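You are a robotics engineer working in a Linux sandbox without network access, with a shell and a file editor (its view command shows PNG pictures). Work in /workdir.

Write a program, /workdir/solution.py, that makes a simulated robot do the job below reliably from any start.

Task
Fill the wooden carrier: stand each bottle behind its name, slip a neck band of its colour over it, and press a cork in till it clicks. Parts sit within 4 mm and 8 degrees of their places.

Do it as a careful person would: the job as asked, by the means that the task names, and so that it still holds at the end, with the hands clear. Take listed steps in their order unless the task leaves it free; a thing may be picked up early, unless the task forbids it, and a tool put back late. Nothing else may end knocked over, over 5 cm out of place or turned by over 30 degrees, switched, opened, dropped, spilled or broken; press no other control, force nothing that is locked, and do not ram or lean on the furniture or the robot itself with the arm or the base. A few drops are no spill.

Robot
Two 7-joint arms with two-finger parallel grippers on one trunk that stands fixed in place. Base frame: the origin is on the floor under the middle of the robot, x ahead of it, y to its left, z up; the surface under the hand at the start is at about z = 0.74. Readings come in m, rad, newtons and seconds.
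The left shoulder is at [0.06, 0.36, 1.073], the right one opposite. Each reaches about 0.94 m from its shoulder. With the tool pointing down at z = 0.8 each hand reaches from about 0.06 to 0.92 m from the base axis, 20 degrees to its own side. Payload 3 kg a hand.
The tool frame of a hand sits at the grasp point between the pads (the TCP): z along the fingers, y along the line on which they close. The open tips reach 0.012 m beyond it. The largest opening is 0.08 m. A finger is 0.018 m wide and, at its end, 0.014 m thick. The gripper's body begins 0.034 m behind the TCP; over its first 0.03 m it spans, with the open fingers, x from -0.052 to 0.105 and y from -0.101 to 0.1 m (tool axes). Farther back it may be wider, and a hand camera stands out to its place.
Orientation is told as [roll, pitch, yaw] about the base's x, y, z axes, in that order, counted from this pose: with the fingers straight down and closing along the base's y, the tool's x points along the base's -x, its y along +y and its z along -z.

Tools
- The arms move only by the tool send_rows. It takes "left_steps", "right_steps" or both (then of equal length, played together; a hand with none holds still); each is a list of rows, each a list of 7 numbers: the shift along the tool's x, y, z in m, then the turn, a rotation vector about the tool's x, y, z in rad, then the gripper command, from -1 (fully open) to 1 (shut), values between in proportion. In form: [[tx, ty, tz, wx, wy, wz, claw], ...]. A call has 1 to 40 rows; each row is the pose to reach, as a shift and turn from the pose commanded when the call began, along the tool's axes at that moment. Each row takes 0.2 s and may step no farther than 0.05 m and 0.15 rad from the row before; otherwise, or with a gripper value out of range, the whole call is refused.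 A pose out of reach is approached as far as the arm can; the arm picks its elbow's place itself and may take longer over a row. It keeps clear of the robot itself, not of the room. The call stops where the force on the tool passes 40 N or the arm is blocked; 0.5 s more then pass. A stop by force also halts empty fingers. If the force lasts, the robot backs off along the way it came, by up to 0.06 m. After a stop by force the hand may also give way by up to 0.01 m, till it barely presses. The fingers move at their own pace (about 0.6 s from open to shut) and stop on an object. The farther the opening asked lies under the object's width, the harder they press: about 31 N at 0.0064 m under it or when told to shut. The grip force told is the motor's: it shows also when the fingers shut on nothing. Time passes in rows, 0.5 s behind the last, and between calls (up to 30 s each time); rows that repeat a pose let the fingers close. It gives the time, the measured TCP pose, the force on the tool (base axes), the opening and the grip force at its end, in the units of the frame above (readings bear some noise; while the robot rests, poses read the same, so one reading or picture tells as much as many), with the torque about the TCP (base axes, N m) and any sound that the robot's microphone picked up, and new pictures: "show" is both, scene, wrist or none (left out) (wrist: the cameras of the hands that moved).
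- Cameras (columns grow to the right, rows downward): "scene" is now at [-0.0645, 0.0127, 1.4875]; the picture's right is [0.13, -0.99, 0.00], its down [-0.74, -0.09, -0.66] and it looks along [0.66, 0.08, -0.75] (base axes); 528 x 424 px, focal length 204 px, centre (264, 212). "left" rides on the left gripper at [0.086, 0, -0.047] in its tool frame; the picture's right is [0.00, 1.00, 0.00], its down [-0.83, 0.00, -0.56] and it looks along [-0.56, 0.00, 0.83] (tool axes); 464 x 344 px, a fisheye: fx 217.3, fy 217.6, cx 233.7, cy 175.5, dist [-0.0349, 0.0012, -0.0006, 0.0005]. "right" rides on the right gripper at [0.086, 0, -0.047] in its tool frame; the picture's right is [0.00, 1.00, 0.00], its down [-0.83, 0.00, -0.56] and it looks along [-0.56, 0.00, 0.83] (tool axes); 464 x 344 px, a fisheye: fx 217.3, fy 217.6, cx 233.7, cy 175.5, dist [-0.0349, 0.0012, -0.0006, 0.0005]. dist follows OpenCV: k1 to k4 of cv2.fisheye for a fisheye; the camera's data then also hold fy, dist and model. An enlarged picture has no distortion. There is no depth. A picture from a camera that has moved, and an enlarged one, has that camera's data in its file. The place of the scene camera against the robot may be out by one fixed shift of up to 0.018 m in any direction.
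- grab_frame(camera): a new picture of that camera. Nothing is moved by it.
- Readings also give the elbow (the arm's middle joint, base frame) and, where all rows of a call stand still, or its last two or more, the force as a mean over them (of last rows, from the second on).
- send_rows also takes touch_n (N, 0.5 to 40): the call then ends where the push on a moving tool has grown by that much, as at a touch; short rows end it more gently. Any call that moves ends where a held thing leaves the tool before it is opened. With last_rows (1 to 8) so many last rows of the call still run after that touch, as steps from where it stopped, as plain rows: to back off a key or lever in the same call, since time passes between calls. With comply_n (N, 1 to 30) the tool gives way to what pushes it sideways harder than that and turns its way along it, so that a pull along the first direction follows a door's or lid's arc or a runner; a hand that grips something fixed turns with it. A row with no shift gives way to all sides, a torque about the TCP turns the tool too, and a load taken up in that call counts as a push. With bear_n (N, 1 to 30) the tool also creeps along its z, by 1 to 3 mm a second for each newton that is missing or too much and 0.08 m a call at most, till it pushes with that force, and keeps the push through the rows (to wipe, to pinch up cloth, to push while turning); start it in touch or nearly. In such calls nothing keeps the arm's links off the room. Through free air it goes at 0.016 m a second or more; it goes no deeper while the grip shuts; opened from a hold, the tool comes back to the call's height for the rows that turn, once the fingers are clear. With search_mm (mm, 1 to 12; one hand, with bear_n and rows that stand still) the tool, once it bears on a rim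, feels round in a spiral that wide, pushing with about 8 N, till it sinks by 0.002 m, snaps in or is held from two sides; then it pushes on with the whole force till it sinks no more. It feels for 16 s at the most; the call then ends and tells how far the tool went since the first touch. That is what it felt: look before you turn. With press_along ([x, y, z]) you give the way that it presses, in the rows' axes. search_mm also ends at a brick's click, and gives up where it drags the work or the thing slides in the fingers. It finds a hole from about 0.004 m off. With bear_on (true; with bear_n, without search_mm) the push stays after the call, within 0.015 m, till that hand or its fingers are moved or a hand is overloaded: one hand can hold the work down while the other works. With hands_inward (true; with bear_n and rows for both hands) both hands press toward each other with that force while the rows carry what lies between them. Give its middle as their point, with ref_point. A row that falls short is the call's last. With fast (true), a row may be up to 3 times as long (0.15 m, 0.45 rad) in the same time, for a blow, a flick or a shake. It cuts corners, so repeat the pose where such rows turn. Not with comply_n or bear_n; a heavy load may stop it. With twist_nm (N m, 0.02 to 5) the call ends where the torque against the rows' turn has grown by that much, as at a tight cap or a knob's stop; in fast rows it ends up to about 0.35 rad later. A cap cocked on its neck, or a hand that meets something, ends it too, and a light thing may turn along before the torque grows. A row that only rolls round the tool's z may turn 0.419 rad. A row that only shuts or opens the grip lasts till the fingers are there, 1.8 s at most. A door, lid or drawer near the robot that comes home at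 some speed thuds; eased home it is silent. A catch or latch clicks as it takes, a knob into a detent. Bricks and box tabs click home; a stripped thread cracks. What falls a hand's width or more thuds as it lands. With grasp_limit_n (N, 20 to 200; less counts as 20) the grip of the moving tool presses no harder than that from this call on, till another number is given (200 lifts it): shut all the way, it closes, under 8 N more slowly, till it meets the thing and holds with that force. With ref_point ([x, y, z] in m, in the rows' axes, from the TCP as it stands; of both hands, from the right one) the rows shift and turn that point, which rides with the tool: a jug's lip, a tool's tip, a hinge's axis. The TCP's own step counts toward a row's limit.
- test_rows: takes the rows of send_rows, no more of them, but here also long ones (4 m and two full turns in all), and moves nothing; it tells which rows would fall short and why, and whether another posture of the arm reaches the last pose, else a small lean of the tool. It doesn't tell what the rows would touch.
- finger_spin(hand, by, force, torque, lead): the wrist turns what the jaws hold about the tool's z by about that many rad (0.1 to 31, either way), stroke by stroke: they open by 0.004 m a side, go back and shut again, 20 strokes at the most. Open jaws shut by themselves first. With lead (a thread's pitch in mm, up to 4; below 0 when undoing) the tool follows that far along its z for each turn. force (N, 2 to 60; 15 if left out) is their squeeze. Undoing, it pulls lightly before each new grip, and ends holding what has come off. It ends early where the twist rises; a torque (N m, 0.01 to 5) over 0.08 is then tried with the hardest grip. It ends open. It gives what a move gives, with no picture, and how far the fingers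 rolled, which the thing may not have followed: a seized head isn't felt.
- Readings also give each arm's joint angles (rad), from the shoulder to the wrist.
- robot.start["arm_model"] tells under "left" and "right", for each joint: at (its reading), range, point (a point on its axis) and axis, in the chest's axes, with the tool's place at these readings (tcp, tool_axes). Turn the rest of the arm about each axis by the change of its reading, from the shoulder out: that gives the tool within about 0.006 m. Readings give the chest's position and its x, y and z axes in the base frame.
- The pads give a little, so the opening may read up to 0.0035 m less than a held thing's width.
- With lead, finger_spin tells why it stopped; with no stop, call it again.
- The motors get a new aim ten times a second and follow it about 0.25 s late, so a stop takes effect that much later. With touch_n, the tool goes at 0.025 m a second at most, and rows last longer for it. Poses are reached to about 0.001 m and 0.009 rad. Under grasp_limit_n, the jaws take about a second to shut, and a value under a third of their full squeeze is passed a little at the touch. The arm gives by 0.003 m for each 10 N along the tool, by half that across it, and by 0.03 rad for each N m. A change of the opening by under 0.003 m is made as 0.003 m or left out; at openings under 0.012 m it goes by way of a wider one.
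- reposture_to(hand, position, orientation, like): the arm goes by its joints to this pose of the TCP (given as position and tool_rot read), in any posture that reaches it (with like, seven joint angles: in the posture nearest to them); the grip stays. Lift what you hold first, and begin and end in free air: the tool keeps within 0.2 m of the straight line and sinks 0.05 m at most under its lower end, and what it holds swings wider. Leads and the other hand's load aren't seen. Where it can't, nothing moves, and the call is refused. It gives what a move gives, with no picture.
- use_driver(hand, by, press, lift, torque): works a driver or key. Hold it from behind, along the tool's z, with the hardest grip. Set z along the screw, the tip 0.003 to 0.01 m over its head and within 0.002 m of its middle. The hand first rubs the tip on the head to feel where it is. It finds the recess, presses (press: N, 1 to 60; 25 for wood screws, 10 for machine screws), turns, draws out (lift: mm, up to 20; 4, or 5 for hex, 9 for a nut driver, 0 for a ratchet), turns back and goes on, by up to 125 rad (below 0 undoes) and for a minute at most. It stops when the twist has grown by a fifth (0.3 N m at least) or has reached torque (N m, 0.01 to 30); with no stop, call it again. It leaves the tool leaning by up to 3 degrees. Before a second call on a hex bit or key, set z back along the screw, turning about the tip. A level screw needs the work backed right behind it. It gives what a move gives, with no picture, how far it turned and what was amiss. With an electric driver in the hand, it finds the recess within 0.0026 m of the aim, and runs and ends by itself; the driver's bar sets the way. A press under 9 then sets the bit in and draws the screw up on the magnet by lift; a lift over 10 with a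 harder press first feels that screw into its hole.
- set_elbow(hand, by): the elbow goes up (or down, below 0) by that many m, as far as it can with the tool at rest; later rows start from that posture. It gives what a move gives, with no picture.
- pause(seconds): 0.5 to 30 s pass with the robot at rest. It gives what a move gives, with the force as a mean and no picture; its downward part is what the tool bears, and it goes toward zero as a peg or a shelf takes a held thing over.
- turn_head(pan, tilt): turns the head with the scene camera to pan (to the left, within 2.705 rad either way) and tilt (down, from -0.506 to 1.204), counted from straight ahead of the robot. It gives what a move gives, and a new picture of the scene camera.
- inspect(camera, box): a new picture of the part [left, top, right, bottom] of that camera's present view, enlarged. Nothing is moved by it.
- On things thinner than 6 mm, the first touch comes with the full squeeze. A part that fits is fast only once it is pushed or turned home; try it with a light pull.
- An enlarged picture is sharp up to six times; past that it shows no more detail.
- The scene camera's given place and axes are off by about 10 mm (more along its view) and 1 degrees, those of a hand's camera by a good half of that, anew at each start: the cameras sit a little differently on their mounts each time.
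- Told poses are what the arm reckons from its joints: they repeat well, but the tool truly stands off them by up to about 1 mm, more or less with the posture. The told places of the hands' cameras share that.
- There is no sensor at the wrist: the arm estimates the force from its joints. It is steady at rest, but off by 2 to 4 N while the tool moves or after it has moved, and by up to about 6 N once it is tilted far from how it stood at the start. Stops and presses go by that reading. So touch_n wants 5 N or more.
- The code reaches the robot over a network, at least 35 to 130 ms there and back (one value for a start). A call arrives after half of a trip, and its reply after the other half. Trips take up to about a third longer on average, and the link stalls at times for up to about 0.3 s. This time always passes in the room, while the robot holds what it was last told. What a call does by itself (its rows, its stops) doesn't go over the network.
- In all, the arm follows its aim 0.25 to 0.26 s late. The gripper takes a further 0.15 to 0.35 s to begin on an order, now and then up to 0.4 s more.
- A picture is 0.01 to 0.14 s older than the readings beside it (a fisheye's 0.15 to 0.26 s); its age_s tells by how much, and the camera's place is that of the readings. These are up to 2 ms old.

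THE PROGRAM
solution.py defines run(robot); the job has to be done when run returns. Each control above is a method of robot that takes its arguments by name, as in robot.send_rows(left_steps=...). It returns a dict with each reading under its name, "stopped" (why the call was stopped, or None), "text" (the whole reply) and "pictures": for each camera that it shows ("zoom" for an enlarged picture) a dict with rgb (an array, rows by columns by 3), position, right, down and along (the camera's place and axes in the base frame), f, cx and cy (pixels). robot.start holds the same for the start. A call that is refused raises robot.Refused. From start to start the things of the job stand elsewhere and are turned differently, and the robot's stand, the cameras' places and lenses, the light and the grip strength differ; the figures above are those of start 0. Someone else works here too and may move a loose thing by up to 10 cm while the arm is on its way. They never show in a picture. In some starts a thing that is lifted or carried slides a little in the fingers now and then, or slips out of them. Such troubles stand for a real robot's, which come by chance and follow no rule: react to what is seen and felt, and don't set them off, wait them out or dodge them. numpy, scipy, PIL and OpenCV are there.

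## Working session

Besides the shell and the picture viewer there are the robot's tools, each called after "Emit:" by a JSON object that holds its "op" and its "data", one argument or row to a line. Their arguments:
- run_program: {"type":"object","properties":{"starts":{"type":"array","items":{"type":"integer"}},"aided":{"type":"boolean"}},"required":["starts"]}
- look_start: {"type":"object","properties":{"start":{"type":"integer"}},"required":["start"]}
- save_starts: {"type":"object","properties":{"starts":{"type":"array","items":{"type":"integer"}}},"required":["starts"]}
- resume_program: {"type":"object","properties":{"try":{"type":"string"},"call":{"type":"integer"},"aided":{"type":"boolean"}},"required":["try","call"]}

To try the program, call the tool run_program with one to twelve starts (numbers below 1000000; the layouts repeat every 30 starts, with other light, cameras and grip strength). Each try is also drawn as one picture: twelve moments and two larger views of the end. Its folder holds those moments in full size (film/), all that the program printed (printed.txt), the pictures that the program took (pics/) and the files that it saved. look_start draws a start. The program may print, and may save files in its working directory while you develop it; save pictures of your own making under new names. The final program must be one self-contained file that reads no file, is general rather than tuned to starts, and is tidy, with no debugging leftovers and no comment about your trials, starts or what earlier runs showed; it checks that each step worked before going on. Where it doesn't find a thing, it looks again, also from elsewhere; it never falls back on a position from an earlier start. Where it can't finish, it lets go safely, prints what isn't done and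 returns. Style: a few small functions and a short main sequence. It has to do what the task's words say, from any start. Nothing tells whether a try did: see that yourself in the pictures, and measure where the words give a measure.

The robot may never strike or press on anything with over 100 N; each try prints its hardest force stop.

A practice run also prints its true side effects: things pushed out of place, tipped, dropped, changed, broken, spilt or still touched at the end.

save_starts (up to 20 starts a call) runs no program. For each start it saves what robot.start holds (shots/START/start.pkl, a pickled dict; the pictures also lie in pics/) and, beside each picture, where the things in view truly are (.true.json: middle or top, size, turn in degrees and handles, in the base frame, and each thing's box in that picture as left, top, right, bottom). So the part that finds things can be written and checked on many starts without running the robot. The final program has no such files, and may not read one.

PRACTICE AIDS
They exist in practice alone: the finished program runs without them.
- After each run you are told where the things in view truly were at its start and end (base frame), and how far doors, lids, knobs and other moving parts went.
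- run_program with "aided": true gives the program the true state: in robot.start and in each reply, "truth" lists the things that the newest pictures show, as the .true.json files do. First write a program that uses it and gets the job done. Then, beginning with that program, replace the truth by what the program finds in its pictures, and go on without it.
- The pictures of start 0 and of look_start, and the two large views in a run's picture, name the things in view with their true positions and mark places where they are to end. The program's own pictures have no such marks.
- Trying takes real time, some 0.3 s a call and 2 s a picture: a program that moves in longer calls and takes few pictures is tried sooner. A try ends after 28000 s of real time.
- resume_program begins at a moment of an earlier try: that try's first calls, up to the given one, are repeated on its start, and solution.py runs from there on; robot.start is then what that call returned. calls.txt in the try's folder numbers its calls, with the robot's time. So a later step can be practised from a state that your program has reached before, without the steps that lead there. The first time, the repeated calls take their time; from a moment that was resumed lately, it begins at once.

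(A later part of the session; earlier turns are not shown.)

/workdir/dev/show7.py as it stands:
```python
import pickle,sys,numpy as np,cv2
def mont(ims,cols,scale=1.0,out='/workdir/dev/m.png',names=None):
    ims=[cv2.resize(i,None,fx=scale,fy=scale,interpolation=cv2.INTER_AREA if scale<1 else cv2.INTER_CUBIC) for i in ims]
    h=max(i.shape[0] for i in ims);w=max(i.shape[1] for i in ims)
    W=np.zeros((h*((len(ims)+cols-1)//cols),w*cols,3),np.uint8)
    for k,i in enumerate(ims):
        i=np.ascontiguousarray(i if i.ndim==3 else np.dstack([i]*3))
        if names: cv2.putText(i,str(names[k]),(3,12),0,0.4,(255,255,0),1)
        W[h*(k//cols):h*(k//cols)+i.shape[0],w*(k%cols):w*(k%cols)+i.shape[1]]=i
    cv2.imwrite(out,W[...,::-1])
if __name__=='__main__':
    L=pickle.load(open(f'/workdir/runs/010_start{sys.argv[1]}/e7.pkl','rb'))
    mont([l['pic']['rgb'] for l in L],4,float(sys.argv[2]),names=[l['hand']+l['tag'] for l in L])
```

```bash
cd /workdir; cat src/c_arm.py src/d_plan.py
```

```text
# ---------------------------------------------------------------- moving

DOWN = np.diag([-1.0, 1.0, -1.0])                   # the tool pointing down
CAMERA = np.array([0.086, 0, -0.047])               # in the tool's axes
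CAMERA_AXES = np.array([[0, 1, 0], [-0.827, 0, -0.562], [-0.562, 0, 0.827]])
FULL_OPENING = 0.08
REACH = 0.711                                       # from shoulder to wrist
CLEAR = MOUTH + 0.035                               # what travels stays above this


class Setback(Exception):
    """A step did not work; the part is tried again from a fresh look."""


def attitude(yaw, tilt, roll=0.0):
    """The tool turned by yaw, its fingers leaning that way by tilt and sideways by roll."""
    return Rotation.from_euler("ZXY", np.stack(np.broadcast_arrays(yaw, roll, -tilt), -1)).as_matrix() @ DOWN


class Arm:
    """One arm with its gripper and camera. A pose is (position, rotation matrix)."""

    def __init__(self, robot, side):
        self.robot, self.side, self.sign = robot, side, 1 if side == "left" else -1
        self.reading, self.opening = robot.start, FULL_OPENING
        self.shoulder = np.array(robot.start["chest position"]) + [0.06, 0.36 * self.sign, 0]
        self.mount, self.grey = np.zeros(6), None
        self.held = None        # the part in the fingers, in the tool's axes
        self.clicked = False
        self.failed = []        # grasps that did not work

    @property
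    def pose(self):
        rotation = Rotation.from_euler("xyz", self.reading[self.side + "_tool_rot"]).as_matrix()
        return np.array(self.reading[self.side + "_position"]), rotation @ DOWN

    @property
    def width(self):
        return self.reading[self.side + "_width"]

    def bearing(self, position):
        return np.arctan2(position[..., 1] - self.shoulder[1], position[..., 0] - self.shoulder[0])

    def twist(self, position, rotation):
        """The tool's yaw against the arm's bearing, counted as the last joint allows it."""
        middle = -0.78 * self.sign
        yaw = np.arctan2(-rotation[..., 0, 1], rotation[..., 1, 1])
        return (yaw - self.bearing(position) - middle + np.pi) % (2 * np.pi) - np.pi + middle

    def wrist(self, position, rotation):
        """The vector from the shoulder to the wrist."""
        along = rotation[..., 2]
        flange = position - 0.207 * along - self.shoulder
        return flange - 0.088 * unit(flange - along * np.sum(flange * along, axis=-1, keepdims=True))

    def reachable(self, position, rotation):
        """The pose, drawn in level toward the shoulder as far as the arm's length asks."""
        for _ in range(3):
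            wrist = self.wrist(position, rotation)
            position = position - max(np.linalg.norm(wrist) - REACH, 0) * unit(wrist * [1, 1, 0])
        return position, rotation

    def line(self, start, goal, step):
        """Poses from start to goal that never twist the last joint through its stop."""
        yaws = [self.twist(*pose) + self.bearing(pose[0]) for pose in (start, goal)]
        first, last = spin(-yaws[0]) @ start[1], spin(-yaws[1]) @ goal[1]
        lean, swing = Rotation.from_matrix(first.T @ last).as_rotvec(), yaws[1] - yaws[0]
        count = int(max(np.linalg.norm(goal[0] - start[0]) / step, (abs(swing) + np.linalg.norm(lean)) / 0.13)) + 1
        return [self.reachable(start[0] + share * (goal[0] - start[0]),
                               spin(yaws[0] + share * swing) @ first @ turn(share * lean))
                for share in np.arange(1, count + 1) / count]

    def send(self, rows, **options):
        claw = 1 - 2 * self.opening / FULL_OPENING
        rows = [[*map(float, row), float(claw)] for row in rows]
        self.reading = self.robot.send_rows(**{self.side + "_steps": rows}, **options)
        self.clicked |= "snap" in str(self.reading.get("heard"))

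    def move(self, *goals, step=0.04, settle=0, touch=None):
        """Goes through the goals. With touch it ends at a push of so many newtons and tells
        whether it did; without, any stop is a setback."""
        poses = [self.pose]
        for goal in goals:
            poses += self.line(poses[-1], goal, step)
            poses += poses[-1:] * (settle if goal is goals[-1] else 1)
        for first in range(1, len(poses), 40):
            position, rotation = self.pose
            self.send([np.r_[(place - position) @ rotation, Rotation.from_matrix(rotation.T @ turned).as_rotvec()]
                       for place, turned in poses[first:first + 40]], **({"touch_n": touch} if touch else {}))
            if self.reading["stopped"] and touch:
                return True
            if self.reading["stopped"] or np.linalg.norm(self.pose[0] - poses[:first + 40][-1][0]) > 0.006:
                raise Setback(f"the {self.side} arm was stopped on its way")
        return False

    def travel(self, goal, hanging=0.02, settle=3):
        """Goes up, across and down, so that what hangs so far under the hand clears everything."""
        position, rotation = self.pose
        height = CLEAR + max(hanging, 0.1 * max(-rotation[2, 0], -goal[1][2, 0]))
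        above = [(np.r_[place[:2], max(place[2], height)], turned) for place, turned in (self.pose, goal)]
        self.move(*above, goal, settle=settle)

    def rise(self, z, settle=0):
        position, rotation = self.pose
        self.move((np.r_[position[:2], max(z, position[2])], rotation), settle=settle)

    def set_fingers(self, opening):
        self.opening = opening
        self.send([np.zeros(6)])

    def park(self):
        self.travel((np.array([0.38, 0.47 * self.sign, 1.12]), attitude(0, 0)), settle=0)

    def vantage(self, point, distance, twist=0.0, tilt=0.0):
        """The pose from which the camera has the point in the middle of its picture."""
        rotation = attitude(self.bearing(point) + twist, tilt)
        return point - rotation @ (CAMERA + distance * CAMERA_AXES[2]), rotation

    def look(self, point, radius):
        """An enlarged picture of what lies within the radius of the point."""
        position, rotation = self.pose
        local = CAMERA_AXES @ ((point - position) @ rotation - CAMERA)
        distance = np.linalg.norm(local)
        half, size = min(217 * np.arctan(radius / distance), 171), np.array([464, 344])
        middle = np.clip(size / 2 + 217 * np.arccos(local[2] / distance) * unit(local[:2]), half, size - half)
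        reply = self.robot.inspect(camera=self.side, box=[*map(float, middle - half), *map(float, middle + half)])
        picture = reply["pictures"]["zoom"]
        if self.grey is None:
            self.grey = table_grey(picture["rgb"])
        return View(picture, self.grey, self.mount)

    def visit(self, point, distance, radius, twist=0.0, tilt=0.0):
        self.travel(self.vantage(point, distance, twist, tilt))
        return self.look(point, radius)


# ---------------------------------------------------------------- planning

YAWS = np.radians(np.arange(0, 360, 7.5))
LINK_RADIUS = 0.058
TILTS = np.radians([0, 6, -6, 12, -12, 18, -18, 24, -24, 33, -33, 42, -42, 50, -50])


def in_tool(part, pose):
    return replace(part, foot=(part.foot - pose[0]) @ pose[1], axis=part.axis @ pose[1])


def in_base(held, pose):
    return replace(held, foot=pose[0] + pose[1] @ held.foot, axis=pose[1] @ held.axis)


def upright(held, rotation):
    """The tool's rotation, changed as little as will stand the held part up."""
    return Rotation.align_vectors([UP], [rotation @ held.axis])[0].as_matrix() @ rotation


def hand_points(opening):
    """Points on the underside of the hand: fingers, body, camera and its line of sight."""
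    fingers = [(x, side * (opening / 2 + out), z) for x in (-0.0105, 0.0105) for side in (-1, 1)
               for out, z in ((0, 0.012), (0.014, 0.012), (0.021, -0.008), (0.026, -0.026))]
    palm = [(side * x, y, z) for x, z in ((0.019, -0.034), (0.028, -0.07), (0.044, -0.11)) for side in (-1, 1)
            for y in np.linspace(-0.101, 0.101, 13)]
    fittings = [(x, y, z) for y in (-0.016, 0.016) for x, z in
                ((-0.052, -0.045), (-0.052, -0.08), (0.05, -0.075), (0.069, -0.06), (0.089, -0.047), (0.107, -0.066))]
    return np.array([*fingers, *palm, *fittings, 0.4 * CAMERA, 0.6 * CAMERA])


def link_points(arm, wrists, rotations):
    """The middles of balls of LINK_RADIUS that fill the wrist and the end of the forearm."""
    ahead = unit(wrists)
    aside = unit(np.cross(ahead, rotations[..., 2]))
    steps = np.array(list(product((0, -0.04, -0.08, -0.12, -0.16), (-0.07, -0.035, 0, 0.035, 0.07))))
    return arm.shoulder + wrists[:, None] + steps[:, :1] * ahead[:, None] + steps[:, 1:] * aside[:, None]


def block(frame, ahead, left, half, top, lean=0.0):
    """An obstacle is (x, y, yaw, half depth, half width, radius, top, lean of its faces)."""
    return *frame.at(ahead, left, 0)[:2], frame.yaw, *half, 0, top, lean


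def columns(part):
    """The obstacles that a part makes."""
    slope = np.hypot(*part.axis[:2])
    return [(*part.at(height / 1000)[:2], 0, 0, 0, radius / 1000, part.at(height / 1000)[2] + slope * radius / 1000, 0)
            for radius, height in part.kind.body]


def clearance(points, obstacles):
    """The distance of each point from the nearest obstacle."""
    least = np.full(points.shape[:-1], 1.0)
    low, high = points.reshape(-1, 3).min(axis=0) - 0.1, points.reshape(-1, 3).max(axis=0) + 0.1
    for x, y, yaw, depth, width, radius, top, lean in obstacles:
        if depth or low[0] < x < high[0] and low[1] < y < high[1]:
            ahead, left, z = np.moveaxis(Frame(x, y, yaw).local(points), -1, 0)
            beside = np.hypot(np.maximum(np.abs(ahead - lean * (z - TABLE)) - depth, 0),
                              np.maximum(np.abs(left) - width, 0))
            least = np.minimum(least, np.hypot(np.maximum(beside - radius, 0), np.maximum(z - top, 0)))
    return least


def easiest(arm, positions, rotations, opening, obstacles):
    """Of the given poses, the one with the best reach, twist and clearance: (cost, pose)."""
    twist, wrist = arm.twist(positions, rotations), arm.wrist(positions, rotations)
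    length, outward = np.linalg.norm(wrist, axis=-1), np.sum(unit(wrist * [1, 1, 0]) * rotations[..., 2], axis=-1)
    able = (0.27 + 0.36 * outward < length) & (length < REACH) & (np.abs(twist + 0.78 * arm.sign) < 2.6)
    if not able.any():
        return np.inf, None
    positions, rotations = positions[able], rotations[able]
    points = positions[:, None] + hand_points(opening) @ rotations.transpose(0, 2, 1)
    room = np.minimum(clearance(points, obstacles).min(axis=1), points[..., 2].min(axis=1) - TABLE + 0.009)
    room = np.minimum(room, points[:, 16:, 2].min(axis=1) - TABLE)
    room = np.minimum(room, clearance(link_points(arm, wrist[able], rotations), obstacles).min(axis=1) - LINK_RADIUS)
    costs = (0.3 * np.abs(twist[able]) + 60 * np.maximum(length[able] - REACH + 0.017, 0)
             + 4 * np.maximum(1 - room / 0.016, 0) ** 2 + np.where(room < 0.002, np.inf, 0))
    for position, rotation in arm.failed:
        costs += 2 * (np.linalg.norm(positions - position, axis=1) < 0.02) * (np.sum(rotations * rotation, (1, 2)) > 2.8)
    best = np.argmin(costs)
    return costs[best], (positions[best], rotations[best])


def grasps(part, tilt, cramped):
    """Sets of poses (positions, rotations) with the fingers closing across the part. Where it is
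    cramped they are tried in finer steps, a little askew too, and with the fingertips only."""
    standing = part.axis[2] ** 2 > 0.9
    point = part.at(part.kind.grip if standing else part.kind.side_grip)
    point[2] = max(point[2], TABLE + 0.002 + 0.012 * np.cos(tilt) + 0.0105 * abs(np.sin(tilt)))
    if not standing:
        sets = attitude(np.arctan2(part.axis[1], part.axis[0]) + np.array([0, np.pi]), tilt)[:, None]
    elif cramped:
        sets = [attitude(*np.radians(list(product(range(0, 360, 3), np.degrees(tilt) + [-3, 0, 3], (-8, 0, 8)))).T)]
    else:
        sets = [attitude(YAWS, tilt)]
    return [(point - 0.006 * cramped * rotations[..., 2], rotations) for rotations in sets]


def way_to_put(arm, held, foot, obstacles):
    """The best pose that has the held part upright with its foot at that point."""
    rotations = spin(YAWS) @ upright(held, DOWN)
    return easiest(arm, foot - rotations @ held.foot, rotations, held.kind.opening, obstacles)
```

```bash
cd /workdir; cat src/e_job.py; cat dev/hook.py dev/_drop.py dev/build.sh
```

```text
# ---------------------------------------------------------------- the bench as it is known

OVERVIEWS = ((0.7, 0.1), (0.6, -0.1), (0.6, 0.3), (0.8, -0.2), (0.8, 0.3))
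TILES = ((0.08, 0.02), (0.08, 0.24), (-0.2, 0.24), (-0.2, 0.02),                # from the carrier
         (0.08, -0.18), (0.05, -0.4), (-0.2, -0.4), (-0.2, -0.18))
SPOTS = np.array(list(product(np.arange(0.39, 0.53, 0.01), np.arange(-0.4, 0.47, 0.01), [TABLE])))
STEPS = list(product((BOTTLE, BAND, CORK), SLOTS))


class Bench:
    """The arms and all that has been seen."""

    def __init__(self, robot):
        self.arms = [Arm(robot, "left"), Arm(robot, "right")]
        self.busy = self.arms[1]
        self.troubles = (Setback, robot.Refused)
        self.carrier = self.rack = self.card = None
        self.tiles = []         # points to look at, so that the whole work area is seen
        self.names = {}         # paint of each column's name plate
        self.loose = []         # parts on the table
        self.home = set()       # (kind, slot) of the parts that are in place

    def supposing(self, **changes):
        other = copy(self)
        vars(other).update(changes)
        return other

    def use(self, arm):
        """Gives this arm the bench to itself."""
        if arm is not self.busy:
            self.busy.park()
        self.busy = arm
        return arm

    def seated(self, kind, slot):
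        paint = "cork" if kind is CORK else self.names[slot[1]]
        return Part(kind, paint, slot_point(self.carrier, slot, kind.seat), UP)

    def obstacles(self, without=None):
        """Everything in the hand's way, but for one part or what stands in one slot."""
        found = [block(self.carrier, 0, 0, CARRIER_HALF, DECK)]
        found += [block(self.carrier, 0, left, (CARRIER_HALF[0], 0.006), DECK + 0.009) for left in (-0.112, 0.112)]
        found += [block(self.rack, 0, 0, RACK_HALF, RACK_TOP)] if self.rack else []
        found += [block(self.card, 0.1, 0, (0.1, CARD_HALF), TABLE + 0.27, lean=0.57)] if self.card else []
        parts = [part for part in self.loose if part is not without]
        parts += [self.seated(kind, slot) for kind, slot in self.home if slot != without]
        return found + [column for part in parts for column in columns(part)]

    def on_open_table(self, point):
        behind_card = self.card and np.all(np.abs(self.card.local(point) - [0.3, 0, 0])[:2] < (0.3, CARD_HALF + 0.03))
        return not behind_card and np.any(np.abs(self.carrier.local(point))[:2] > CARRIER_HALF)

    def note(self, view):
        """Adds the parts in a picture to the loose ones."""
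        stacks = [circles(slot_point(self.carrier, slot, FLOOR), UP, ((24, 36), (24, 80), (18, 136)))[0]
                  for kind, slot in self.home if kind is BOTTLE]
        self.loose = distinct(self.loose + find_parts(view, stacks, self.on_open_table))

    def known(self, kind, paint, score=SURE):
        return [part for part in self.loose if part.kind is kind and part.paint == paint and part.score > score]

    def free_spot(self, arm, near, footprint=np.zeros((1, 3))):
        """A place in the arm's easy reach and close to near, with the most room around the footprint."""
        spots = SPOTS[(np.linalg.norm((SPOTS - arm.shoulder)[:, :2], axis=1) < 0.7)
                      & (SPOTS[:, 0] + footprint[:, 0].min() > 0.34)]
        room = np.minimum(clearance(spots[:, None] + footprint, self.obstacles()).min(axis=1), 0.09)
        return spots[np.argmax(room - 0.05 * np.linalg.norm(spots - near, axis=1))]


def distinct(parts):
    """Of several sightings of one part, the best."""
    kept = []
    for part in sorted(parts, key=lambda part: -part.score - 0.1 * part.standing):
        if not any(np.hypot(*(part.middle - other.middle)[:2]) < 0.7 * (part.kind.radius + other.kind.radius)
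                   + 0.01 * (part.score < SURE) for other in kept):
            kept.append(part)
    return kept


def find_carrier(bench, arm):
    """Looks from above, at the carrier's last place first."""
    last = [(bench.carrier.x, bench.carrier.y)] if bench.carrier else []
    for x, y in last + list(OVERVIEWS):
        view = arm.visit(np.array([x, y, DECK]), 0.42, 0.25, tilt=-0.3)
        carrier, score = locate([view], "wood", DECK, carrier_stencil, 0.16)
        if score > (0.3 if bench.home else 0.55):
            bench.carrier = carrier
            return
    raise Setback("the carrier is not to be seen")


def measure_carrier(bench, arm, point):
    """Finds the carrier's exact place by its slots around the point, and returns the picture."""
    view = arm.look(point, 0.1)
    bottles = {slot: bench.seated(kind, slot) for kind, slot in bench.home if kind is BOTTLE}
    carrier, score = track_carrier(view, bench.carrier, bottles)
    if score < 0.45:
        find_carrier(bench, arm)
        raise Setback("the carrier is not where it was")
    bench.carrier = carrier
    return view


def calibrate_camera(bench, arm):
    """Calibrates the arm's camera on four views of the carrier, and reads the names in these."""
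    for swing in (0.9, 0.7, 1.1):
        find_carrier(bench, arm)
        views = [arm.visit(bench.carrier.at(0, 0, DECK), distance, 0.12, twist)
                 for distance, twist in ((0.27, swing), (0.14, swing), (0.14, -swing), (0.27, -swing))]
        mount, carrier, score = calibrate(views, bench.carrier)
        if score > 0.8:
            arm.mount, bench.carrier = mount, carrier
            return views
    raise Setback(f"the {arm.side} camera could not be calibrated")


def read_names(carrier, views):
    """The paint of each column: that of the frame around its name on the carrier's front."""
    def amount(column, paint):
        wall = np.array([[carrier.at(-0.075, column * HOLE_PITCH + left, z) for left in np.linspace(-0.03, 0.03, 40)]
                         for z in np.linspace(TABLE + 0.01, DECK - 0.003, 20)])
        return sum(view.sample(view.paint(paint), wall).mean() for view in views)

    amounts = {(column, paint): amount(column, paint) for column in (-1, 0, 1) for paint in COLOURS}
    order = max(permutations(COLOURS), key=lambda paints: sum(amounts[pair] for pair in zip((-1, 0, 1), paints)))
    return dict(zip((-1, 0, 1), order))


def survey(bench):
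    """Calibrates both cameras and finds the carrier, its names, the rack, the card and the parts."""
    views = []
    for index, arm in enumerate(bench.arms):
        fronts = calibrate_camera(bench, bench.use(arm))
        bench.names = bench.names or read_names(bench.carrier, fronts)
        bench.tiles = bench.tiles or [np.array([bench.carrier.x + x, bench.carrier.y + y, TABLE]) for x, y in TILES]
        views += [arm.visit(point, 0.45, 0.215) for point in bench.tiles[4 * index:4 * index + 4]]
    rack, score = locate(views, "rack", RACK_TOP, rack_stencil, 0.12)
    bench.rack = rack if score > 0.3 else None
    card, score = locate(views, "white", TABLE, card_stencil, 0.23)
    bench.card = card if score > 0.3 else None
    for view in views:
        bench.note(view)
    return True


def search(bench, kind, paint, count=1, rounds=3):
    """Looks the table over until so many such parts show, each round from other sides and farther out."""
    middle = np.mean(bench.tiles, axis=0)
    for spread, twist in ((1.0, 0.7), (1.3, -0.7), (1.6, 0.0))[:rounds]:
        points = [middle + spread * (tile - middle) for tile in bench.tiles]
        while points and len(bench.known(kind, paint)) < count:
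            point = points.pop(np.argmin(np.linalg.norm(points - bench.busy.pose[0], axis=1)))
            arm = min(bench.arms, key=lambda arm: np.linalg.norm(point - arm.shoulder) - 0.1 * (arm is bench.busy))
            bench.note(bench.use(arm).visit(point, 0.45, 0.215, twist))


# ---------------------------------------------------------------- taking

CRAMPED = 9.5           # a plan that costs more has little room or reach to spare


@dataclass
class Plan:
    cost: float
    arm: Arm = None
    part: Part = None
    pose: tuple = None      # of the grasp
    direct: bool = False    # else the part is first stood on a free spot and taken anew


def best_plan(bench, parts, slot=None, cramped=False):
    """The easiest way to take one of the parts to the slot or, failing that, to a free spot."""
    best, at_slot = Plan(np.inf), bench.obstacles(without=slot)
    spots = {arm: bench.free_spot(arm, parts[0].foot) for arm in bench.arms}
    for tilt, part, arm in product(TILTS, parts, bench.arms):
        base = 3 * abs(tilt) + 0.7 * (arm is not bench.busy) + cramped
        around = bench.obstacles(without=part)
        for poses in grasps(part, tilt, cramped) if base < best.cost else ():
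            cost, pose = easiest(arm, *poses, part.kind.opening, around)
            if base + cost < best.cost:
                held = in_tool(part, pose)
                options = [(5 + way_to_put(arm, held, spots[arm], around)[0], False)]
                if slot and part.standing and abs(tilt) < 0.45 and not cramped:
                    options += [(way_to_put(arm, held, bench.seated(part.kind, slot).foot, at_slot)[0], True)]
                more, direct = min(options)
                if base + cost + more < best.cost:
                    best = Plan(base + cost + more, arm, part, pose, direct)
    if best.cost > CRAMPED and not cramped:
        return min(best, best_plan(bench, parts, slot, True), key=lambda plan: plan.cost)
    return best


def confirm(bench, plan):
    """Looks at the part and its surroundings, since they may have been moved: from a second side
    too, unless it plainly stands there. Returns the part as it is now."""
    arm, part = bench.use(plan.arm), plan.part
    arm.opening, twist = part.kind.opening, arm.twist(*plan.pose)
    bench.loose.remove(part)
    for swing in (0, -1.5 * np.sign(twist + 0.78 * arm.sign)):
        bench.note(arm.visit(part.middle, 0.3, 0.14, twist + swing, -0.08))
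        seen = [other for other in bench.known(part.kind, part.paint, 0)
                if np.linalg.norm(other.middle - part.middle) < 0.02]
        if seen and seen[0].standing and seen[0].score > (0.85 if part.kind is CORK else SURE):
            break
    if not seen:
        raise Setback(f"the {part.kind.name} is not where it was")
    return seen[0]


def take(bench, parts, slot=None):
    """Grasps the handiest of the parts, and returns the plan for it."""
    plan = best_plan(bench, parts, slot)
    plan = plan if plan.arm is None else best_plan(bench, [confirm(bench, plan)], slot)
    if plan.arm is None:
        raise Setback(f"no hand can get at the {parts[0].kind.name}")
    arm, part, (position, rotation) = bench.use(plan.arm), plan.part, plan.pose
    arm.opening = part.kind.opening
    arm.travel((position + 0.04 * UP, rotation))
    seen = proven(arm.look(part.middle, 2.5 * part.kind.radius), part)
    shift = seen.foot - part.foot
    if seen.score < 0.45:
        raise Setback(f"the {part.kind.name} is not where it was")
    arm.failed.append(plan.pose)
    if arm.move((position + shift + 0.03 * UP, rotation), (position + shift, rotation), step=0.005, touch=7):
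        raise Setback(f"the hand touched something on its way to the {part.kind.name}")
    held = centred(in_tool(seen, arm.pose))
    arm.set_fingers(0)
    arm.held = held
    check_grip(arm)
    arm.failed.pop()
    bench.loose.remove(part)
    return plan


def centred(held):
    """The part as the closing fingers shift it."""
    return replace(held, foot=held.foot - held.at(held.kind.grip) * [0, 1, 0])


def has_hold(arm):
    return arm.held is not None and abs(arm.width - arm.held.kind.width) < 0.004


def check_grip(arm):
    if not has_hold(arm):
        raise Setback(f"the {arm.held.kind.name} is not in the fingers")


def measure_held(arm):
    """Finds how the part sits in the fingers now."""
    check_grip(arm)
    held, pose = arm.held, arm.pose
    view = arm.look(in_base(held, pose).middle, 2.2 * held.kind.radius)
    view.eye, view.axes = (view.eye - pose[0]) @ pose[1], pose[1].T @ view.axes
    view.strip = 0.012 if held.kind is not BOTTLE else np.inf       # the rest is in the pads' shadow
    grip, down = held.kind.grip, -UP @ pose[1]
    fits = [refine(view, held, IN_HAND, grip)]
    if fits[0].score < 0.7:     # it may have slid down, or turned as well
        for drop in np.arange(0.003, 0.02, 0.003):
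            fits.append(refine(view, replace(held, foot=held.foot + drop * down), SLID, grip))
        for angle in np.radians([0, 10, -10, 20, -20, 32, -32, 45, -45]):
            axis = turn([0, angle, 0]) @ held.axis
            guess = slide(view, replace(held, foot=held.at(grip) - grip * axis, axis=axis), 0.012)
            fits.append(refine(view, centred(guess), TURNED, grip))
    fit = max(fits, key=lambda fit: fit.score - 0.6 * np.linalg.norm(fit.axis - held.axis)
              - 30 * np.linalg.norm(np.cross(fit.at(grip) - held.at(grip), down)))
    if fit.score > 0.4:
        arm.held = fit


# ---------------------------------------------------------------- placing

NUDGES = np.array([(0, 0, 0), (0, 0, 0), (2, 0, 0), (-2, 0, 0), (0, 2, 0), (0, -2, 0)]) / 1000
HOVER = 0.018


def holding_at(arm, point, z, rotation=None):
    """The pose that has the held part upright, its foot over the point at height z."""
    rotation = upright(arm.held, arm.pose[1] if rotation is None else rotation)
    return np.r_[point[:2], z] - rotation @ arm.held.foot, rotation


def carry(arm, foot, z, obstacles):
    """Brings the held part to height z over the place where its foot is to be."""
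    cost, pose = way_to_put(arm, arm.held, foot, obstacles)
    if cost == np.inf:
        raise Setback(f"there is no room to put the {arm.held.kind.name} down as it is held")
    arm.travel(holding_at(arm, foot, z, pose[1]), hanging=np.linalg.norm(arm.held.foot) + 0.005)


def lower(arm, point, start, end):
    """Lowers the held part's foot between two heights until it touches; returns where it got."""
    arm.move(holding_at(arm, point, start), holding_at(arm, point, end), step=0.005, touch=7)
    check_grip(arm)
    return in_base(arm.held, arm.pose).foot[2]


def let_go(arm):
    arm.set_fingers(arm.held.kind.opening)
    arm.held = None
    arm.rise(arm.pose[0][2] + 0.04, settle=3)


def set_down(bench, arm):
    """Stands the held part on a free spot of the table."""
    spot = bench.free_spot(arm, arm.pose[0])
    carry(arm, spot, TABLE + 0.04, bench.obstacles())
    measure_held(arm)
    lower(arm, spot, TABLE + 0.03, TABLE - 0.006)
    bench.loose.append(replace(arm.held, foot=spot, axis=UP, score=0.6))
    let_go(arm)


def lay_down(bench, arm):
    """Lowers a part that cannot be stood up onto a free spot, just as it is held."""
    spot = bench.free_spot(arm, arm.pose[0])
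    rotation = attitude(arm.bearing(spot), 0)
    arm.travel((spot + 0.14 * UP, rotation), hanging=0.11)
    arm.move((spot + 0.014 * UP, rotation), step=0.005, touch=7)


def line_up(bench, arm, slot):
    """Measures the held part and its slot until the one hangs straight over the other."""
    kind = arm.held.kind
    for _ in range(3):
        view = measure_carrier(bench, arm, slot_point(bench.carrier, slot, DECK + 0.015))
        bottle = bench.seated(BOTTLE, slot)
        fit = bottle if kind is BOTTLE else refine(view, bottle, IN_HOLE)
        target = fit.foot if fit.score > 0.5 else bottle.foot
        measure_held(arm)
        part, lean = in_base(arm.held, arm.pose), np.arccos(np.clip(-arm.held.axis[2], -1, 1))
        if np.hypot(*(part.foot - target)[:2]) < 0.002 and np.hypot(*part.axis[:2]) < 0.035:
            break
        if lean > 0.55:
            raise Setback(f"the {kind.name} has turned in the fingers")
        if np.hypot(*part.axis[:2]) > 0.1:
            carry(arm, bench.seated(kind, slot).foot, kind.entry + HOVER, bench.obstacles(without=slot))
        else:
            arm.move(holding_at(arm, target, kind.entry + HOVER), step=0.01, settle=3)
    return target


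def insert(bench, arm, slot):
    """Brings the held part home. Where it catches on the rim, it is lifted and aimed again."""
    kind, arm.clicked = arm.held.kind, False
    carry(arm, bench.seated(kind, slot).foot, kind.entry + HOVER, bench.obstacles(without=slot))
    for nudge in NUDGES:
        target = line_up(bench, arm, slot)
        if lower(arm, target + arm.pose[1] @ nudge, kind.entry + 0.005, kind.seat - 0.003) < kind.entry - 0.004:
            break
        arm.move(holding_at(arm, target, kind.entry + HOVER), step=0.01, settle=3)
    else:
        raise Setback(f"the {kind.name} does not go into its place")
    part, rotation = bench.seated(kind, slot), arm.pose[1]
    let_go(arm)
    if not (shows(arm.look(part.middle, 0.045), part) or shows(arm.visit(part.middle, 0.2, 0.045, 0.6), part)):
        raise Setback(f"the {kind.name} did not stay in its place")
    bench.home.add((kind, slot))
    if kind is CORK:
        press(arm, target, rotation)


def shows(view, part):
    fit = refine(view, part, IN_HOLE)
    return fit.score > 0.5 and np.linalg.norm(fit.foot - part.foot) < 0.004


def press(arm, target, rotation):
    """Presses on the cork's head with the shut fingertips until it clicks."""
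    arm.set_fingers(0)
    top = np.r_[target[:2], CORK.seat + 0.028] - 0.012 * rotation[:, 2]
    arm.move((top + 0.025 * UP, rotation), (top + 0.006 * UP, rotation), step=0.005, touch=7)
    for force in (25, 32, 37):
        if not arm.clicked:
            arm.move((top - 0.03 * UP, rotation), step=0.003, touch=force)
    arm.rise(top[2] + 0.03)
    if not arm.clicked:
        print("Not done: a cork is in its bottle, but it did not click.")


def shift_carrier(bench, arm, goal):
    """Lifts the empty carrier by the wood between its middle holes, and stands it at the goal."""
    web, arm.opening = bench.carrier.at(0, 0, DECK - 0.004), 0.036
    rotation = attitude(bench.carrier.yaw - arm.sign * np.pi / 2, 0)
    bench.use(arm).travel((web + 0.05 * UP, rotation))
    measure_carrier(bench, arm, web)
    web, there = bench.carrier.at(0, 0, DECK - 0.004), goal.at(0, 0, DECK - 0.004)
    if arm.move((web + 0.02 * UP, rotation), (web, rotation), step=0.005, touch=7):
        raise Setback("the fingers do not get into the carrier's holes")
    arm.set_fingers(0)
    try:
        if abs(arm.width - (HOLE_PITCH - 2 * HOLE_RADIUS)) > 0.004:
            raise Setback("the carrier is not in the fingers")
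        arm.travel((there + 0.02 * UP, rotation), hanging=0.045)
        bench.carrier = replace(goal, yaw=bench.carrier.yaw)
    finally:
        arm.move((np.r_[arm.pose[0][:2], web[2] - 0.006], rotation), step=0.005, touch=8)
        arm.set_fingers(0.036)
    arm.rise(web[2] + 0.05, settle=3)
    measure_carrier(bench, arm, there)
    return True


# ---------------------------------------------------------------- the job

def recover(bench):
    """After a setback: puts down what is held, gets the hand clear, and looks for what was lost."""
    arm = bench.busy
    for put in (set_down, lay_down, lay_down):
        with suppress(*bench.troubles):
            if has_hold(arm):
                put(bench, arm)
            lost, arm.held = arm.held, None
            arm.set_fingers(arm.opening or min(arm.width + 0.016, FULL_OPENING))
            arm.rise(CLEAR + 0.02)
            if lost:
                bench.note(arm.visit(np.r_[arm.pose[0][:2], TABLE], 0.4, 0.2))
            return


def persist(bench, step, *arguments, tries=8):
    """Repeats a step until it tells that it is through, with a recovery after every setback."""
    for _ in range(tries):
        try:
            if step(bench, *arguments):
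                return True
        except bench.troubles as setback:
            print(f"Setback: {setback}")
            recover(bench)
    return False


def clear_behind(bench, place):
    """Moves to a free spot one cork that the hand could not get at with the carrier standing
    filled at its place; if the carrier is in the way even now, it is stood aside first."""
    search(bench, CORK, "cork", count=len(SLOTS), rounds=1)
    for cork in bench.known(CORK, "cork"):
        later = best_plan(bench.supposing(carrier=place, home=STEPS), [cork]).cost
        now = best_plan(bench, [cork]).cost if later > 6.5 else later
        if now > CRAMPED + 1.5 and not moved(bench.carrier, place):
            arm = nearest_arm(bench, place)
            footprint = np.array(list(product(np.linspace(-1, 1, 5), np.linspace(-1, 1, 7), [0]))) * (*CARRIER_HALF, 0)
            aside = Frame(*bench.free_spot(arm, place.at(0, 0, TABLE), footprint @ spin(-place.yaw))[:2], place.yaw)
            if best_plan(bench.supposing(carrier=aside), [cork]).cost < now - 1:
                return not shift_carrier(bench, arm, aside)
        if now < np.inf and later > min(now + 0.4, CRAMPED):
            return set_down(bench, take(bench, [cork]).arm)
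    return True


def moved(frame, place):
    return np.hypot(frame.x - place.x, frame.y - place.y) > 0.12


def nearest_arm(bench, frame):
    return min(bench.arms, key=lambda arm: np.linalg.norm(frame.at(0, 0, DECK) - arm.shoulder))


def bring(bench, kind, slot):
    """Takes one part from the table to its place, or to a free spot from where it can get there."""
    paint = bench.seated(kind, slot).paint
    search(bench, kind, paint)
    parts = bench.known(kind, paint) or bench.known(kind, paint, 0)
    if parts:
        plan = take(bench, parts, slot)
        insert(bench, plan.arm, slot) if plan.direct else set_down(bench, plan.arm)
    return not parts or (kind, slot) in bench.home


def run(robot):
    bench = Bench(robot)
    if persist(bench, survey, tries=2):
        place = bench.carrier
        persist(bench, clear_behind, place, tries=12)
        if moved(bench.carrier, place):
            persist(bench, shift_carrier, nearest_arm(bench, place), place, tries=4)
        for index, (kind, slot) in enumerate(STEPS):
            if kind is BOTTLE or STEPS[index - len(SLOTS)] in bench.home:
                persist(bench, bring, kind, slot)
    with suppress(*bench.troubles):
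        bench.busy.park()
    for kind, (row, column) in (step for step in STEPS if step not in bench.home):
        print(f"Not done: the {kind.name} in the {'rear' if row > 0 else 'front'} row, "
              f"{('right', 'middle', 'left')[column + 1]} hole.")


# ======== dev hook
import pickle as _pk, sys as _sys, time as _time, traceback as _tb
_F=open('log.txt','w'); _LOOKS=[]; _T=[0.0]; _B=[None]; _N=[0]
def _log(*a): print('%6.1f'%_T[0],*a,file=_F,flush=True)
def _mm(v): return np.round(np.asarray(v,float)*1e3,1).tolist()
def _pp(p): return 'None' if p is None else '%s/%s foot%s ax%s s%.2f'%(p.kind.name,p.paint,_mm(p.foot),np.round(np.degrees(p.axis[:2]),1).tolist()+[round(float(p.axis[2]),1)],p.score)
def _ser(p): return None if p is None else (p.kind.name,p.paint,p.foot.copy(),p.axis.copy(),p.score)
def _state():
    b=_B[0]; f=lambda x:x and astuple(x)
    return dict(carrier=f(b.carrier),rack=f(b.rack),card=f(b.card),names=dict(b.names),loose=[_ser(p) for p in b.loose],home=[(k.name,s) for k,s in b.home])
def _wrap(owner,name,after=None,before=None):
    fn=owner[name] if isinstance(owner,dict) else getattr(owner,name)
    def w(*a,**k):
        if before: before(*a,**k)
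        r=fn(*a,**k)
        if after: after(r,*a,**k)
        return r
    owner.__setitem__(name,w) if isinstance(owner,dict) else setattr(owner,name,w)
def _who():
    return [f.name for f in _tb.extract_stack() if f.name not in('w','<lambda>','_who','<listcomp>') and not f.name.startswith('_')][::-1]
def _sent(r,arm,rows,**k):
    d=arm.reading; _T[0]=d['time_s']; _N[0]+=1; p,R=arm.pose
    extra=[l[:250] for l in d['text'].split('\n') if 'joints allow' not in l and not l.startswith(('left_','right_','chest','head ','time','stops so','truth','stopped in row')) and l.strip()]
    st=d['stopped'] or ''
    _log(' #%d'%_N[0],arm.side[0],[w for w in _who() if w not in('move','send','travel')][0],len(rows),_mm(p),'tw%.0f tl%.0f'%(np.degrees(arm.twist(p,R)),np.degrees(np.arcsin(-R[2,0]))),'F',d[arm.side+'_ft_force'],'w',arm.width,'TOUCH' if 'as much as was asked' in st else st[:150],*extra)
def _looked(v,arm,point,radius):
    _N[0]+=1
    _LOOKS.append(dict(n=_N[0],who=_who()[:3],side=arm.side,pic={k:x for k,x in v.picture.items() if k!='rgb'},png=cv2.imencode('.png',v.picture['rgb'])[1],grey=arm.grey,mount=arm.mount.copy(),pose=arm.pose,point=point,held=_ser(arm.held),state=_state()))
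    _log(' #%d'%_N[0],'look',len(_LOOKS)-1,_who()[:2])
_G=globals()
_wrap(Arm,'send',_sent); _wrap(Arm,'look',_looked)
_wrap(Bench,'__init__',lambda r,b,robot:_B.__setitem__(0,b))
_wrap(_G,'calibrate',lambda r,*a:_log('calib',_mm(r[0]),_mm(astuple(r[1])),round(r[2],2)))
_wrap(_G,'locate',lambda r,*a:_log('locate',a[1],_mm(astuple(r[0])),round(r[1],2)))
_wrap(_G,'survey',lambda r,b:(_log('names',b.names),[_log('  ',_pp(p)) for p in b.loose],_pk.dump(_state(),open('survey.pkl','wb'))))
_wrap(_G,'best_plan',lambda r,b,parts,slot=None,*a:_who()[0]!='best_plan' and (slot or r.cost>6.5) and _log('plan',slot,'cost %.2f'%r.cost,r.arm and r.arm.side,_pp(r.part),r.arm and 'tw%.0f tl%.0f'%(np.degrees(r.arm.twist(*r.pose)),np.degrees(np.arcsin(-r.pose[1][2,0]))),r.direct))
_wrap(_G,'proven',lambda r,v,p,*a:'take' in _who()[:1] and _log('seen',_pp(r),'d',_mm(r.foot-p.foot)))
_wrap(_G,'refine',lambda r,v,p,*a:_who()[0] in('line_up','shows') and _log('refine',_who()[0],_pp(r),'d',_mm(r.foot-p.foot)))
_H=[None]
_wrap(_G,'measure_held',lambda r,arm:_log('refine measure_held',_pp(arm.held) if arm.held is not _H[0] else 'NOFIT s0.00','d',_mm(arm.held.foot-_H[0].foot)),lambda arm:_H.__setitem__(0,arm.held))
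_wrap(_G,'track_carrier',lambda r,v,c,b:_log('track',_mm(np.subtract(astuple(r[0]),astuple(c))),round(r[1],2)))
_wrap(_G,'lower',lambda r,arm,pt,*a,**k:_log('LOWERED',arm.held.kind.name,'over seat',_mm(r-arm.held.kind.seat),'off',_mm((in_base(arm.held,arm.pose).foot-pt)[:2])))
_wrap(_G,'bring',before=lambda b,k,s:_log('=== BRING',k.name,s))
_wrap(Setback,'__init__',before=lambda s,*a:_log('SETBACK',*a))
_run=run
def run(robot):
    t0=_time.process_time()
    try: _run(robot)
    except BaseException:
        _log(_tb.format_exc()); print('CRASH',_tb.format_exc().splitlines()[-1][:150])
    finally:
        _pk.dump(_LOOKS,open('looks.pkl','wb')); _log('END cpu',round(_time.process_time()-t0,1))
_carry=carry; _cnt={}; _pick={}
def carry(arm,foot,z,obstacles):
    k=arm.held.kind.name; _cnt[k]=_cnt.get(k,-1)+1
    if not _pick:
        rng=np.random.default_rng(int(abs(arm.robot.start['left_position'][0]*1e4+arm.robot.start['right_position'][1]*1e5)))
        for n in('bottle','band','cork'): _pick[n]=(rng.integers(1,6),rng.choice([-1,rng.uniform(0,.9),rng.uniform(0,.9)]))
    if _cnt[k]==_pick[k][0]:
        f=_pick[k][1]; p,R=arm.pose; h=CLEAR+np.linalg.norm(arm.held.foot)+0.005
        if f<0: arm.move((p+0.06*UP,R))
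        else: arm.move((np.r_[p[:2],h],R),(np.r_[(p+f*(foot-p))[:2],h],R))
        arm.set_fingers(arm.held.kind.opening); arm.set_fingers(0)
        _log('DROP',k,round(f,2),_mm(arm.pose[0])); print('DROP',k,round(f,2),np.round(arm.pose[0],2))
        raise Setback('emulated slip')
    return _carry(arm,foot,z,obstacles)
#!/bin/bash
cd /workdir; cat src/[a-e]_*.py > solution.py
[ "$1" = final ] || cat dev/hook.py >> solution.py
[ -n "$2" ] && cat $2 >> solution.py
python3 -m py_compile solution.py && wc -l solution.py
```

```bash
cd /workdir; ls runs | tail -20; cat dev/lib.py; cat dev/v4.py; cat dev/sum.py; python3 dev/sum.py 021 | cut -c1-200 | head -120
```

```text
018_start11
018_start4
018_start9
019_start7
020_start35
020_start36
020_start38
020_start41
020_start42
020_start43
020_start44
020_start46
020_start48
020_start7
021_start31
021_start32
021_start33
021_start45
021_start47
021_start49
import sys,pickle,time,glob
sys.path.insert(0,'/workdir/dev')
from show7 import mont
for _f in sorted(glob.glob('/workdir/src/[a-e]_*.py')): exec(compile(open(_f).read(),_f,'exec'))
np.set_printoptions(suppress=True,linewidth=200,precision=4)
def draw(view,part,im,col=(0,255,255),text=True):
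    pts=part_edges(view,part,0.001)[0]
    for u in view.pixels(pts): cv2.circle(im,tuple(np.round(u).astype(int).tolist()),0,col,-1)
    if text: cv2.putText(im,'%s%.2f'%(part.kind.name[:2],part.score),tuple(view.pixels(part.middle).astype(int).tolist()),0,.4,(255,255,255))
import json,os,re
KINDS={k.name:k for k in (BOTTLE,BAND,CORK)}
def part_of(t): return None if t is None else Part(KINDS[t[0]],*t[1:])
class FakeRobot: Refused=KeyError; start=pickle.load(open('/workdir/shots/0/start.pkl','rb'))
def bench_of(st):
    b=Bench(FakeRobot); f=lambda x:x and Frame(*x)
    b.carrier,b.rack,b.card=f(st['carrier']),f(st['rack']),f(st['card']); b.names=st['names']; b.loose=[part_of(t) for t in st['loose']]; b.home={(KINDS[k],s) for k,s in st['home']}
    b.busy=b.arms[0]; return b
def looks(run): return pickle.load(open(f'/workdir/runs/{run}/looks.pkl','rb'))
def view_of(l): return View(dict(l['pic'],rgb=cv2.imdecode(l['png'],1)),l['grey'],l['mount'])
def pp(p): return 'None' if p is None else '%s/%s %s ax%s s%.2f'%(p.kind.name,p.paint,(p.foot*1e3).round(1).tolist(),np.degrees(p.axis[:2]).round(1).tolist(),p.score)
def recal(L):
    for side in('left','right'):
        cal=[view_of(l) for l in L if l['side']==side and 'calibrate_camera'==l['who'][1]]
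        m=calibrate(cal,Frame(*L[25]['state']['carrier']))[0]
        for l in L:
            if l['side']==side: l['mount']=m
    return L
from lib import *
# usage: run:idx ...
ims=[];names=[]
for a in sys.argv[3:]:
    run,idx=a.split(':'); L=looks(run)
    for i in map(int,idx.split(',')):
        l=L[i]; v=view_of(l); im=v.picture['rgb'].copy()
        if l['who'][0] in('visit','take'):
            for p in find_parts(v): draw(v,p,im)
        ims.append(im); names.append('%s:%d %s'%(run,i,l['who'][0]))
mont(ims,int(sys.argv[1]),float(sys.argv[2]),names=names)
import sys,re,glob,ast
for d in sorted(sum([glob.glob(f'/workdir/runs/{a}*') for a in sys.argv[1:]],[])):
    print('==',d.split('/')[-1])
    for l in open(d+'/log.txt'):
        l=l.rstrip()
        if 'refine measure_held' in l:
            dd=ast.literal_eval(l.split(' d ')[1]); s=float(re.search(r' s([\d.]+) d',l)[1])
            if max(map(abs,dd))>2.5 or s<0.6: print(l[:130])
        elif 'LOWERED' in l:
            z=float(l.split()[5])
            if abs(z)>2.5 and z>-50: print(l)
        elif 'refine shows' in l:
            if float(re.search(r' s([\d.]+) d',l)[1])<0.6: print(l[:130])
        elif any(k in l for k in('SETBACK','Error','thud','fell','left the','END')): print(l[:200])
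== 021_start31
 211.1 SETBACK emulated slip
 216.0 SETBACK no hand can get at the bottle
 218.4 SETBACK no hand can get at the bottle
 220.2 SETBACK no hand can get at the bottle
 222.0 SETBACK no hand can get at the bottle
 223.9 SETBACK no hand can get at the bottle
 225.7 SETBACK no hand can get at the bottle
 227.5 SETBACK no hand can get at the bottle
 360.8 LOWERED cork over seat 2.6 off [-0.6, -0.7]
 491.6 END cpu 28.8
== 021_start32
 221.8  #110 l set_fingers 1 [700.8, 435.4, 1016.6] tw8 tl-0 F [-1.1, 0.1, -2.4] w 0.0377  heard: thud
 223.3 SETBACK emulated slip
 310.5  #162 l set_fingers 1 [634.2, 94.8, 927.7] tw-20 tl0 F [-0.2, 0.9, -1.6] w 0.0486  heard: thud
 312.3 SETBACK emulated slip
 380.6 LOWERED band over seat 32.1 off [0.5, 0.0]
 471.4 SETBACK the right arm was stopped on its way
 551.6 SETBACK the right arm was stopped on its way
 631.2 SETBACK the right arm was stopped on its way
 710.6 SETBACK the right arm was stopped on its way
 789.8 SETBACK the right arm was stopped on its way
 869.1 SETBACK the right arm was stopped on its way
 948.6 SETBACK the right arm was stopped on its way
1028.2 SETBACK the right arm was stopped on its way
1184.8 SETBACK emulated slip
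1198.2 SETBACK no hand can get at the cork
1235.6 END cpu 76.8
== 021_start33
 235.8 SETBACK emulated slip
 385.5 SETBACK emulated slip
 455.1 SETBACK emulated slip
 604.6 SETBACK the cork is not where it was
 615.4 SETBACK no hand can get at the cork
 618.3 SETBACK no hand can get at the cork
 620.8 SETBACK no hand can get at the cork
 623.2 SETBACK no hand can get at the cork
 625.6 SETBACK no hand can get at the cork
 628.0 SETBACK no hand can get at the cork
 630.6 SETBACK no hand can get at the cork
 635.8 END cpu 39.6
== 021_start45
 216.8  #115 l set_fingers 1 [634.9, 295.8, 1016.5] tw6 tl0 F [-1.5, -0.6, 1.4] w 0.0374  heard: thud
 218.1 SETBACK emulated slip
 260.2 refine measure_held band/green foot[-0.2, 0.3, 20.5] ax[-0.0, 0.2, -1.0] s1.00 d [-0.1, 0.4, 4.9]
 307.8 SETBACK emulated slip
 576.6  #312 r set_fingers 1 [597.9, -141.1, 935.2] tw-14 tl12 F [-1.7, -2.1, 2.3] w 0.045  heard: thud
 577.8 SETBACK emulated slip
 677.9 END cpu 34.3
== 021_start47
 221.7  #111 l set_fingers 1 [622.1, 150.1, 1017.3] tw13 tl0 F [-1.1, 0.5, 1.8] w 0.0378  heard: thud
 222.9 SETBACK emulated slip
 314.1 SETBACK the right arm was stopped on its way
 399.3 SETBACK the right arm was stopped on its way
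 484.5 SETBACK the right arm was stopped on its way
 569.8 SETBACK the right arm was stopped on its way
 654.5 SETBACK the right arm was stopped on its way
 738.9 SETBACK the right arm was stopped on its way
 824.0 SETBACK the right arm was stopped on its way
 913.6 LOWERED band over seat 17.7 off [0.6, -0.0]
 953.6  #464 l set_fingers 1 [552.7, 179.4, 927.1] tw13 tl-0 F [-0.6, 0.0, -0.1] w 0.0486  heard: thud
 954.8 SETBACK emulated slip
1017.6 SETBACK emulated slip
1139.5 SETBACK the right arm was stopped on its way
1140.6 SETBACK the right arm was stopped on its way
1141.6 SETBACK the right arm was stopped on its way
1142.4 SETBACK the right arm was stopped on its way
1147.4  #573 r visit 21 [673.2, -214.5, 969.6] tw2 tl-5 F [-0.5, -1.5, 0.3] w 0.0451  heard: thud
1210.2 END cpu 112.7
== 021_start49
 209.5  #100 l set_fingers 1 [671.3, -23.7, 1017.0] tw-5 tl-0 F [0.2, 0.6, -0.9] w 0.0378  heard: thud
 210.8 SETBACK emulated slip
 314.0 SETBACK the right arm was stopped on its way
 408.8 SETBACK the right arm was stopped on its way
 503.2 SETBACK the right arm was stopped on its way
 597.6 SETBACK the right arm was stopped on its way
 692.0 SETBACK the right arm was stopped on its way
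 786.2 SETBACK the right arm was stopped on its way
 880.3 SETBACK the right arm was stopped on its way
 902.3 SETBACK the left arm was stopped on its way
 906.0 refine measure_held bottle/yellow foot[0.1, -1.0, 101.5] ax[-0.2, -0.1, -1.0] s0.96 d [-0.2, -1.4, -4.0]
 909.4 LOWERED bottle over seat -12.2 off [0.8, -0.5]
 927.5 SETBACK the left arm was stopped on its way
 931.5 refine measure_held bottle/yellow foot[-0.2, -0.5, 102.5] ax[0.2, -0.2, -1.0] s0.96 d [-0.3, -0.9, -2.6]
 934.9 LOWERED bottle over seat -13.3 off [0.7, 0.3]
 953.0 SETBACK the left arm was stopped on its way
 960.3 LOWERED bottle over seat -13.7 off [0.3, -0.5]
 978.6 SETBACK the left arm was stopped on its way
 985.6 LOWERED bottle over seat -13.0 off [1.0, -0.2]
1004.3 SETBACK the left arm was stopped on its way
1008.2 refine measure_held bottle/yellow foot[1.2, -1.2, 102.0] ax[-0.8, 0.0, -1.0] s0.97 d [1.3, -1.7, -3.0]
1011.6 LOWERED bottle over seat -12.4 off [0.2, -0.9]
1030.1 SETBACK the left arm was stopped on its way
1034.0 refine measure_held bottle/yellow foot[3.2, -1.2, 102.1] ax[-1.7, 0.1, -1.0] s0.97 d [3.0, -1.4, -3.5]
1037.4 LOWERED bottle over seat -12.5 off [-0.2, -1.0]
1055.9 SETBACK the left arm was stopped on its way
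1062.9 LOWERED bottle over seat -12.7 off [0.2, 0.2]
1081.9 SETBACK the left arm was stopped on its way
1085.8 refine measure_held bottle/yellow foot[5.1, -1.3, 101.5] ax[-2.8, 0.1, -1.0] s0.97 d [5.6, -1.5, -3.2]
1089.2 LOWERED bottle over seat -11.6 off [-0.4, -0.0]
1178.0 LOWERED band over seat 16.6 off [0.4, -0.1]
1307.1 SETBACK the right arm was stopped on its way
1308.8 SETBACK the right arm was stopped on its way
1309.5 SETBACK the right arm was stopped on its way
1310.3 SETBACK the right arm was stopped on its way
1315.1  #662 r visit 19 [466.2, -390.1, 968.5] tw4 tl-5 F [1.9, 1.7, -1.3] w 0.0451  heard: thud
1327.0 SETBACK the right arm was stopped on its way
1351.3 SETBACK the right arm was stopped on its way
1375.0 SETBACK the right arm was stopped on its way
1399.1 SETBACK the right arm was stopped on its way
1416.2 SETBACK the cork is not where it was
1426.1 SETBACK the cork is not where it was
1444.5 SETBACK the right arm was stopped on its way
1460.1 END cpu 96.6
```

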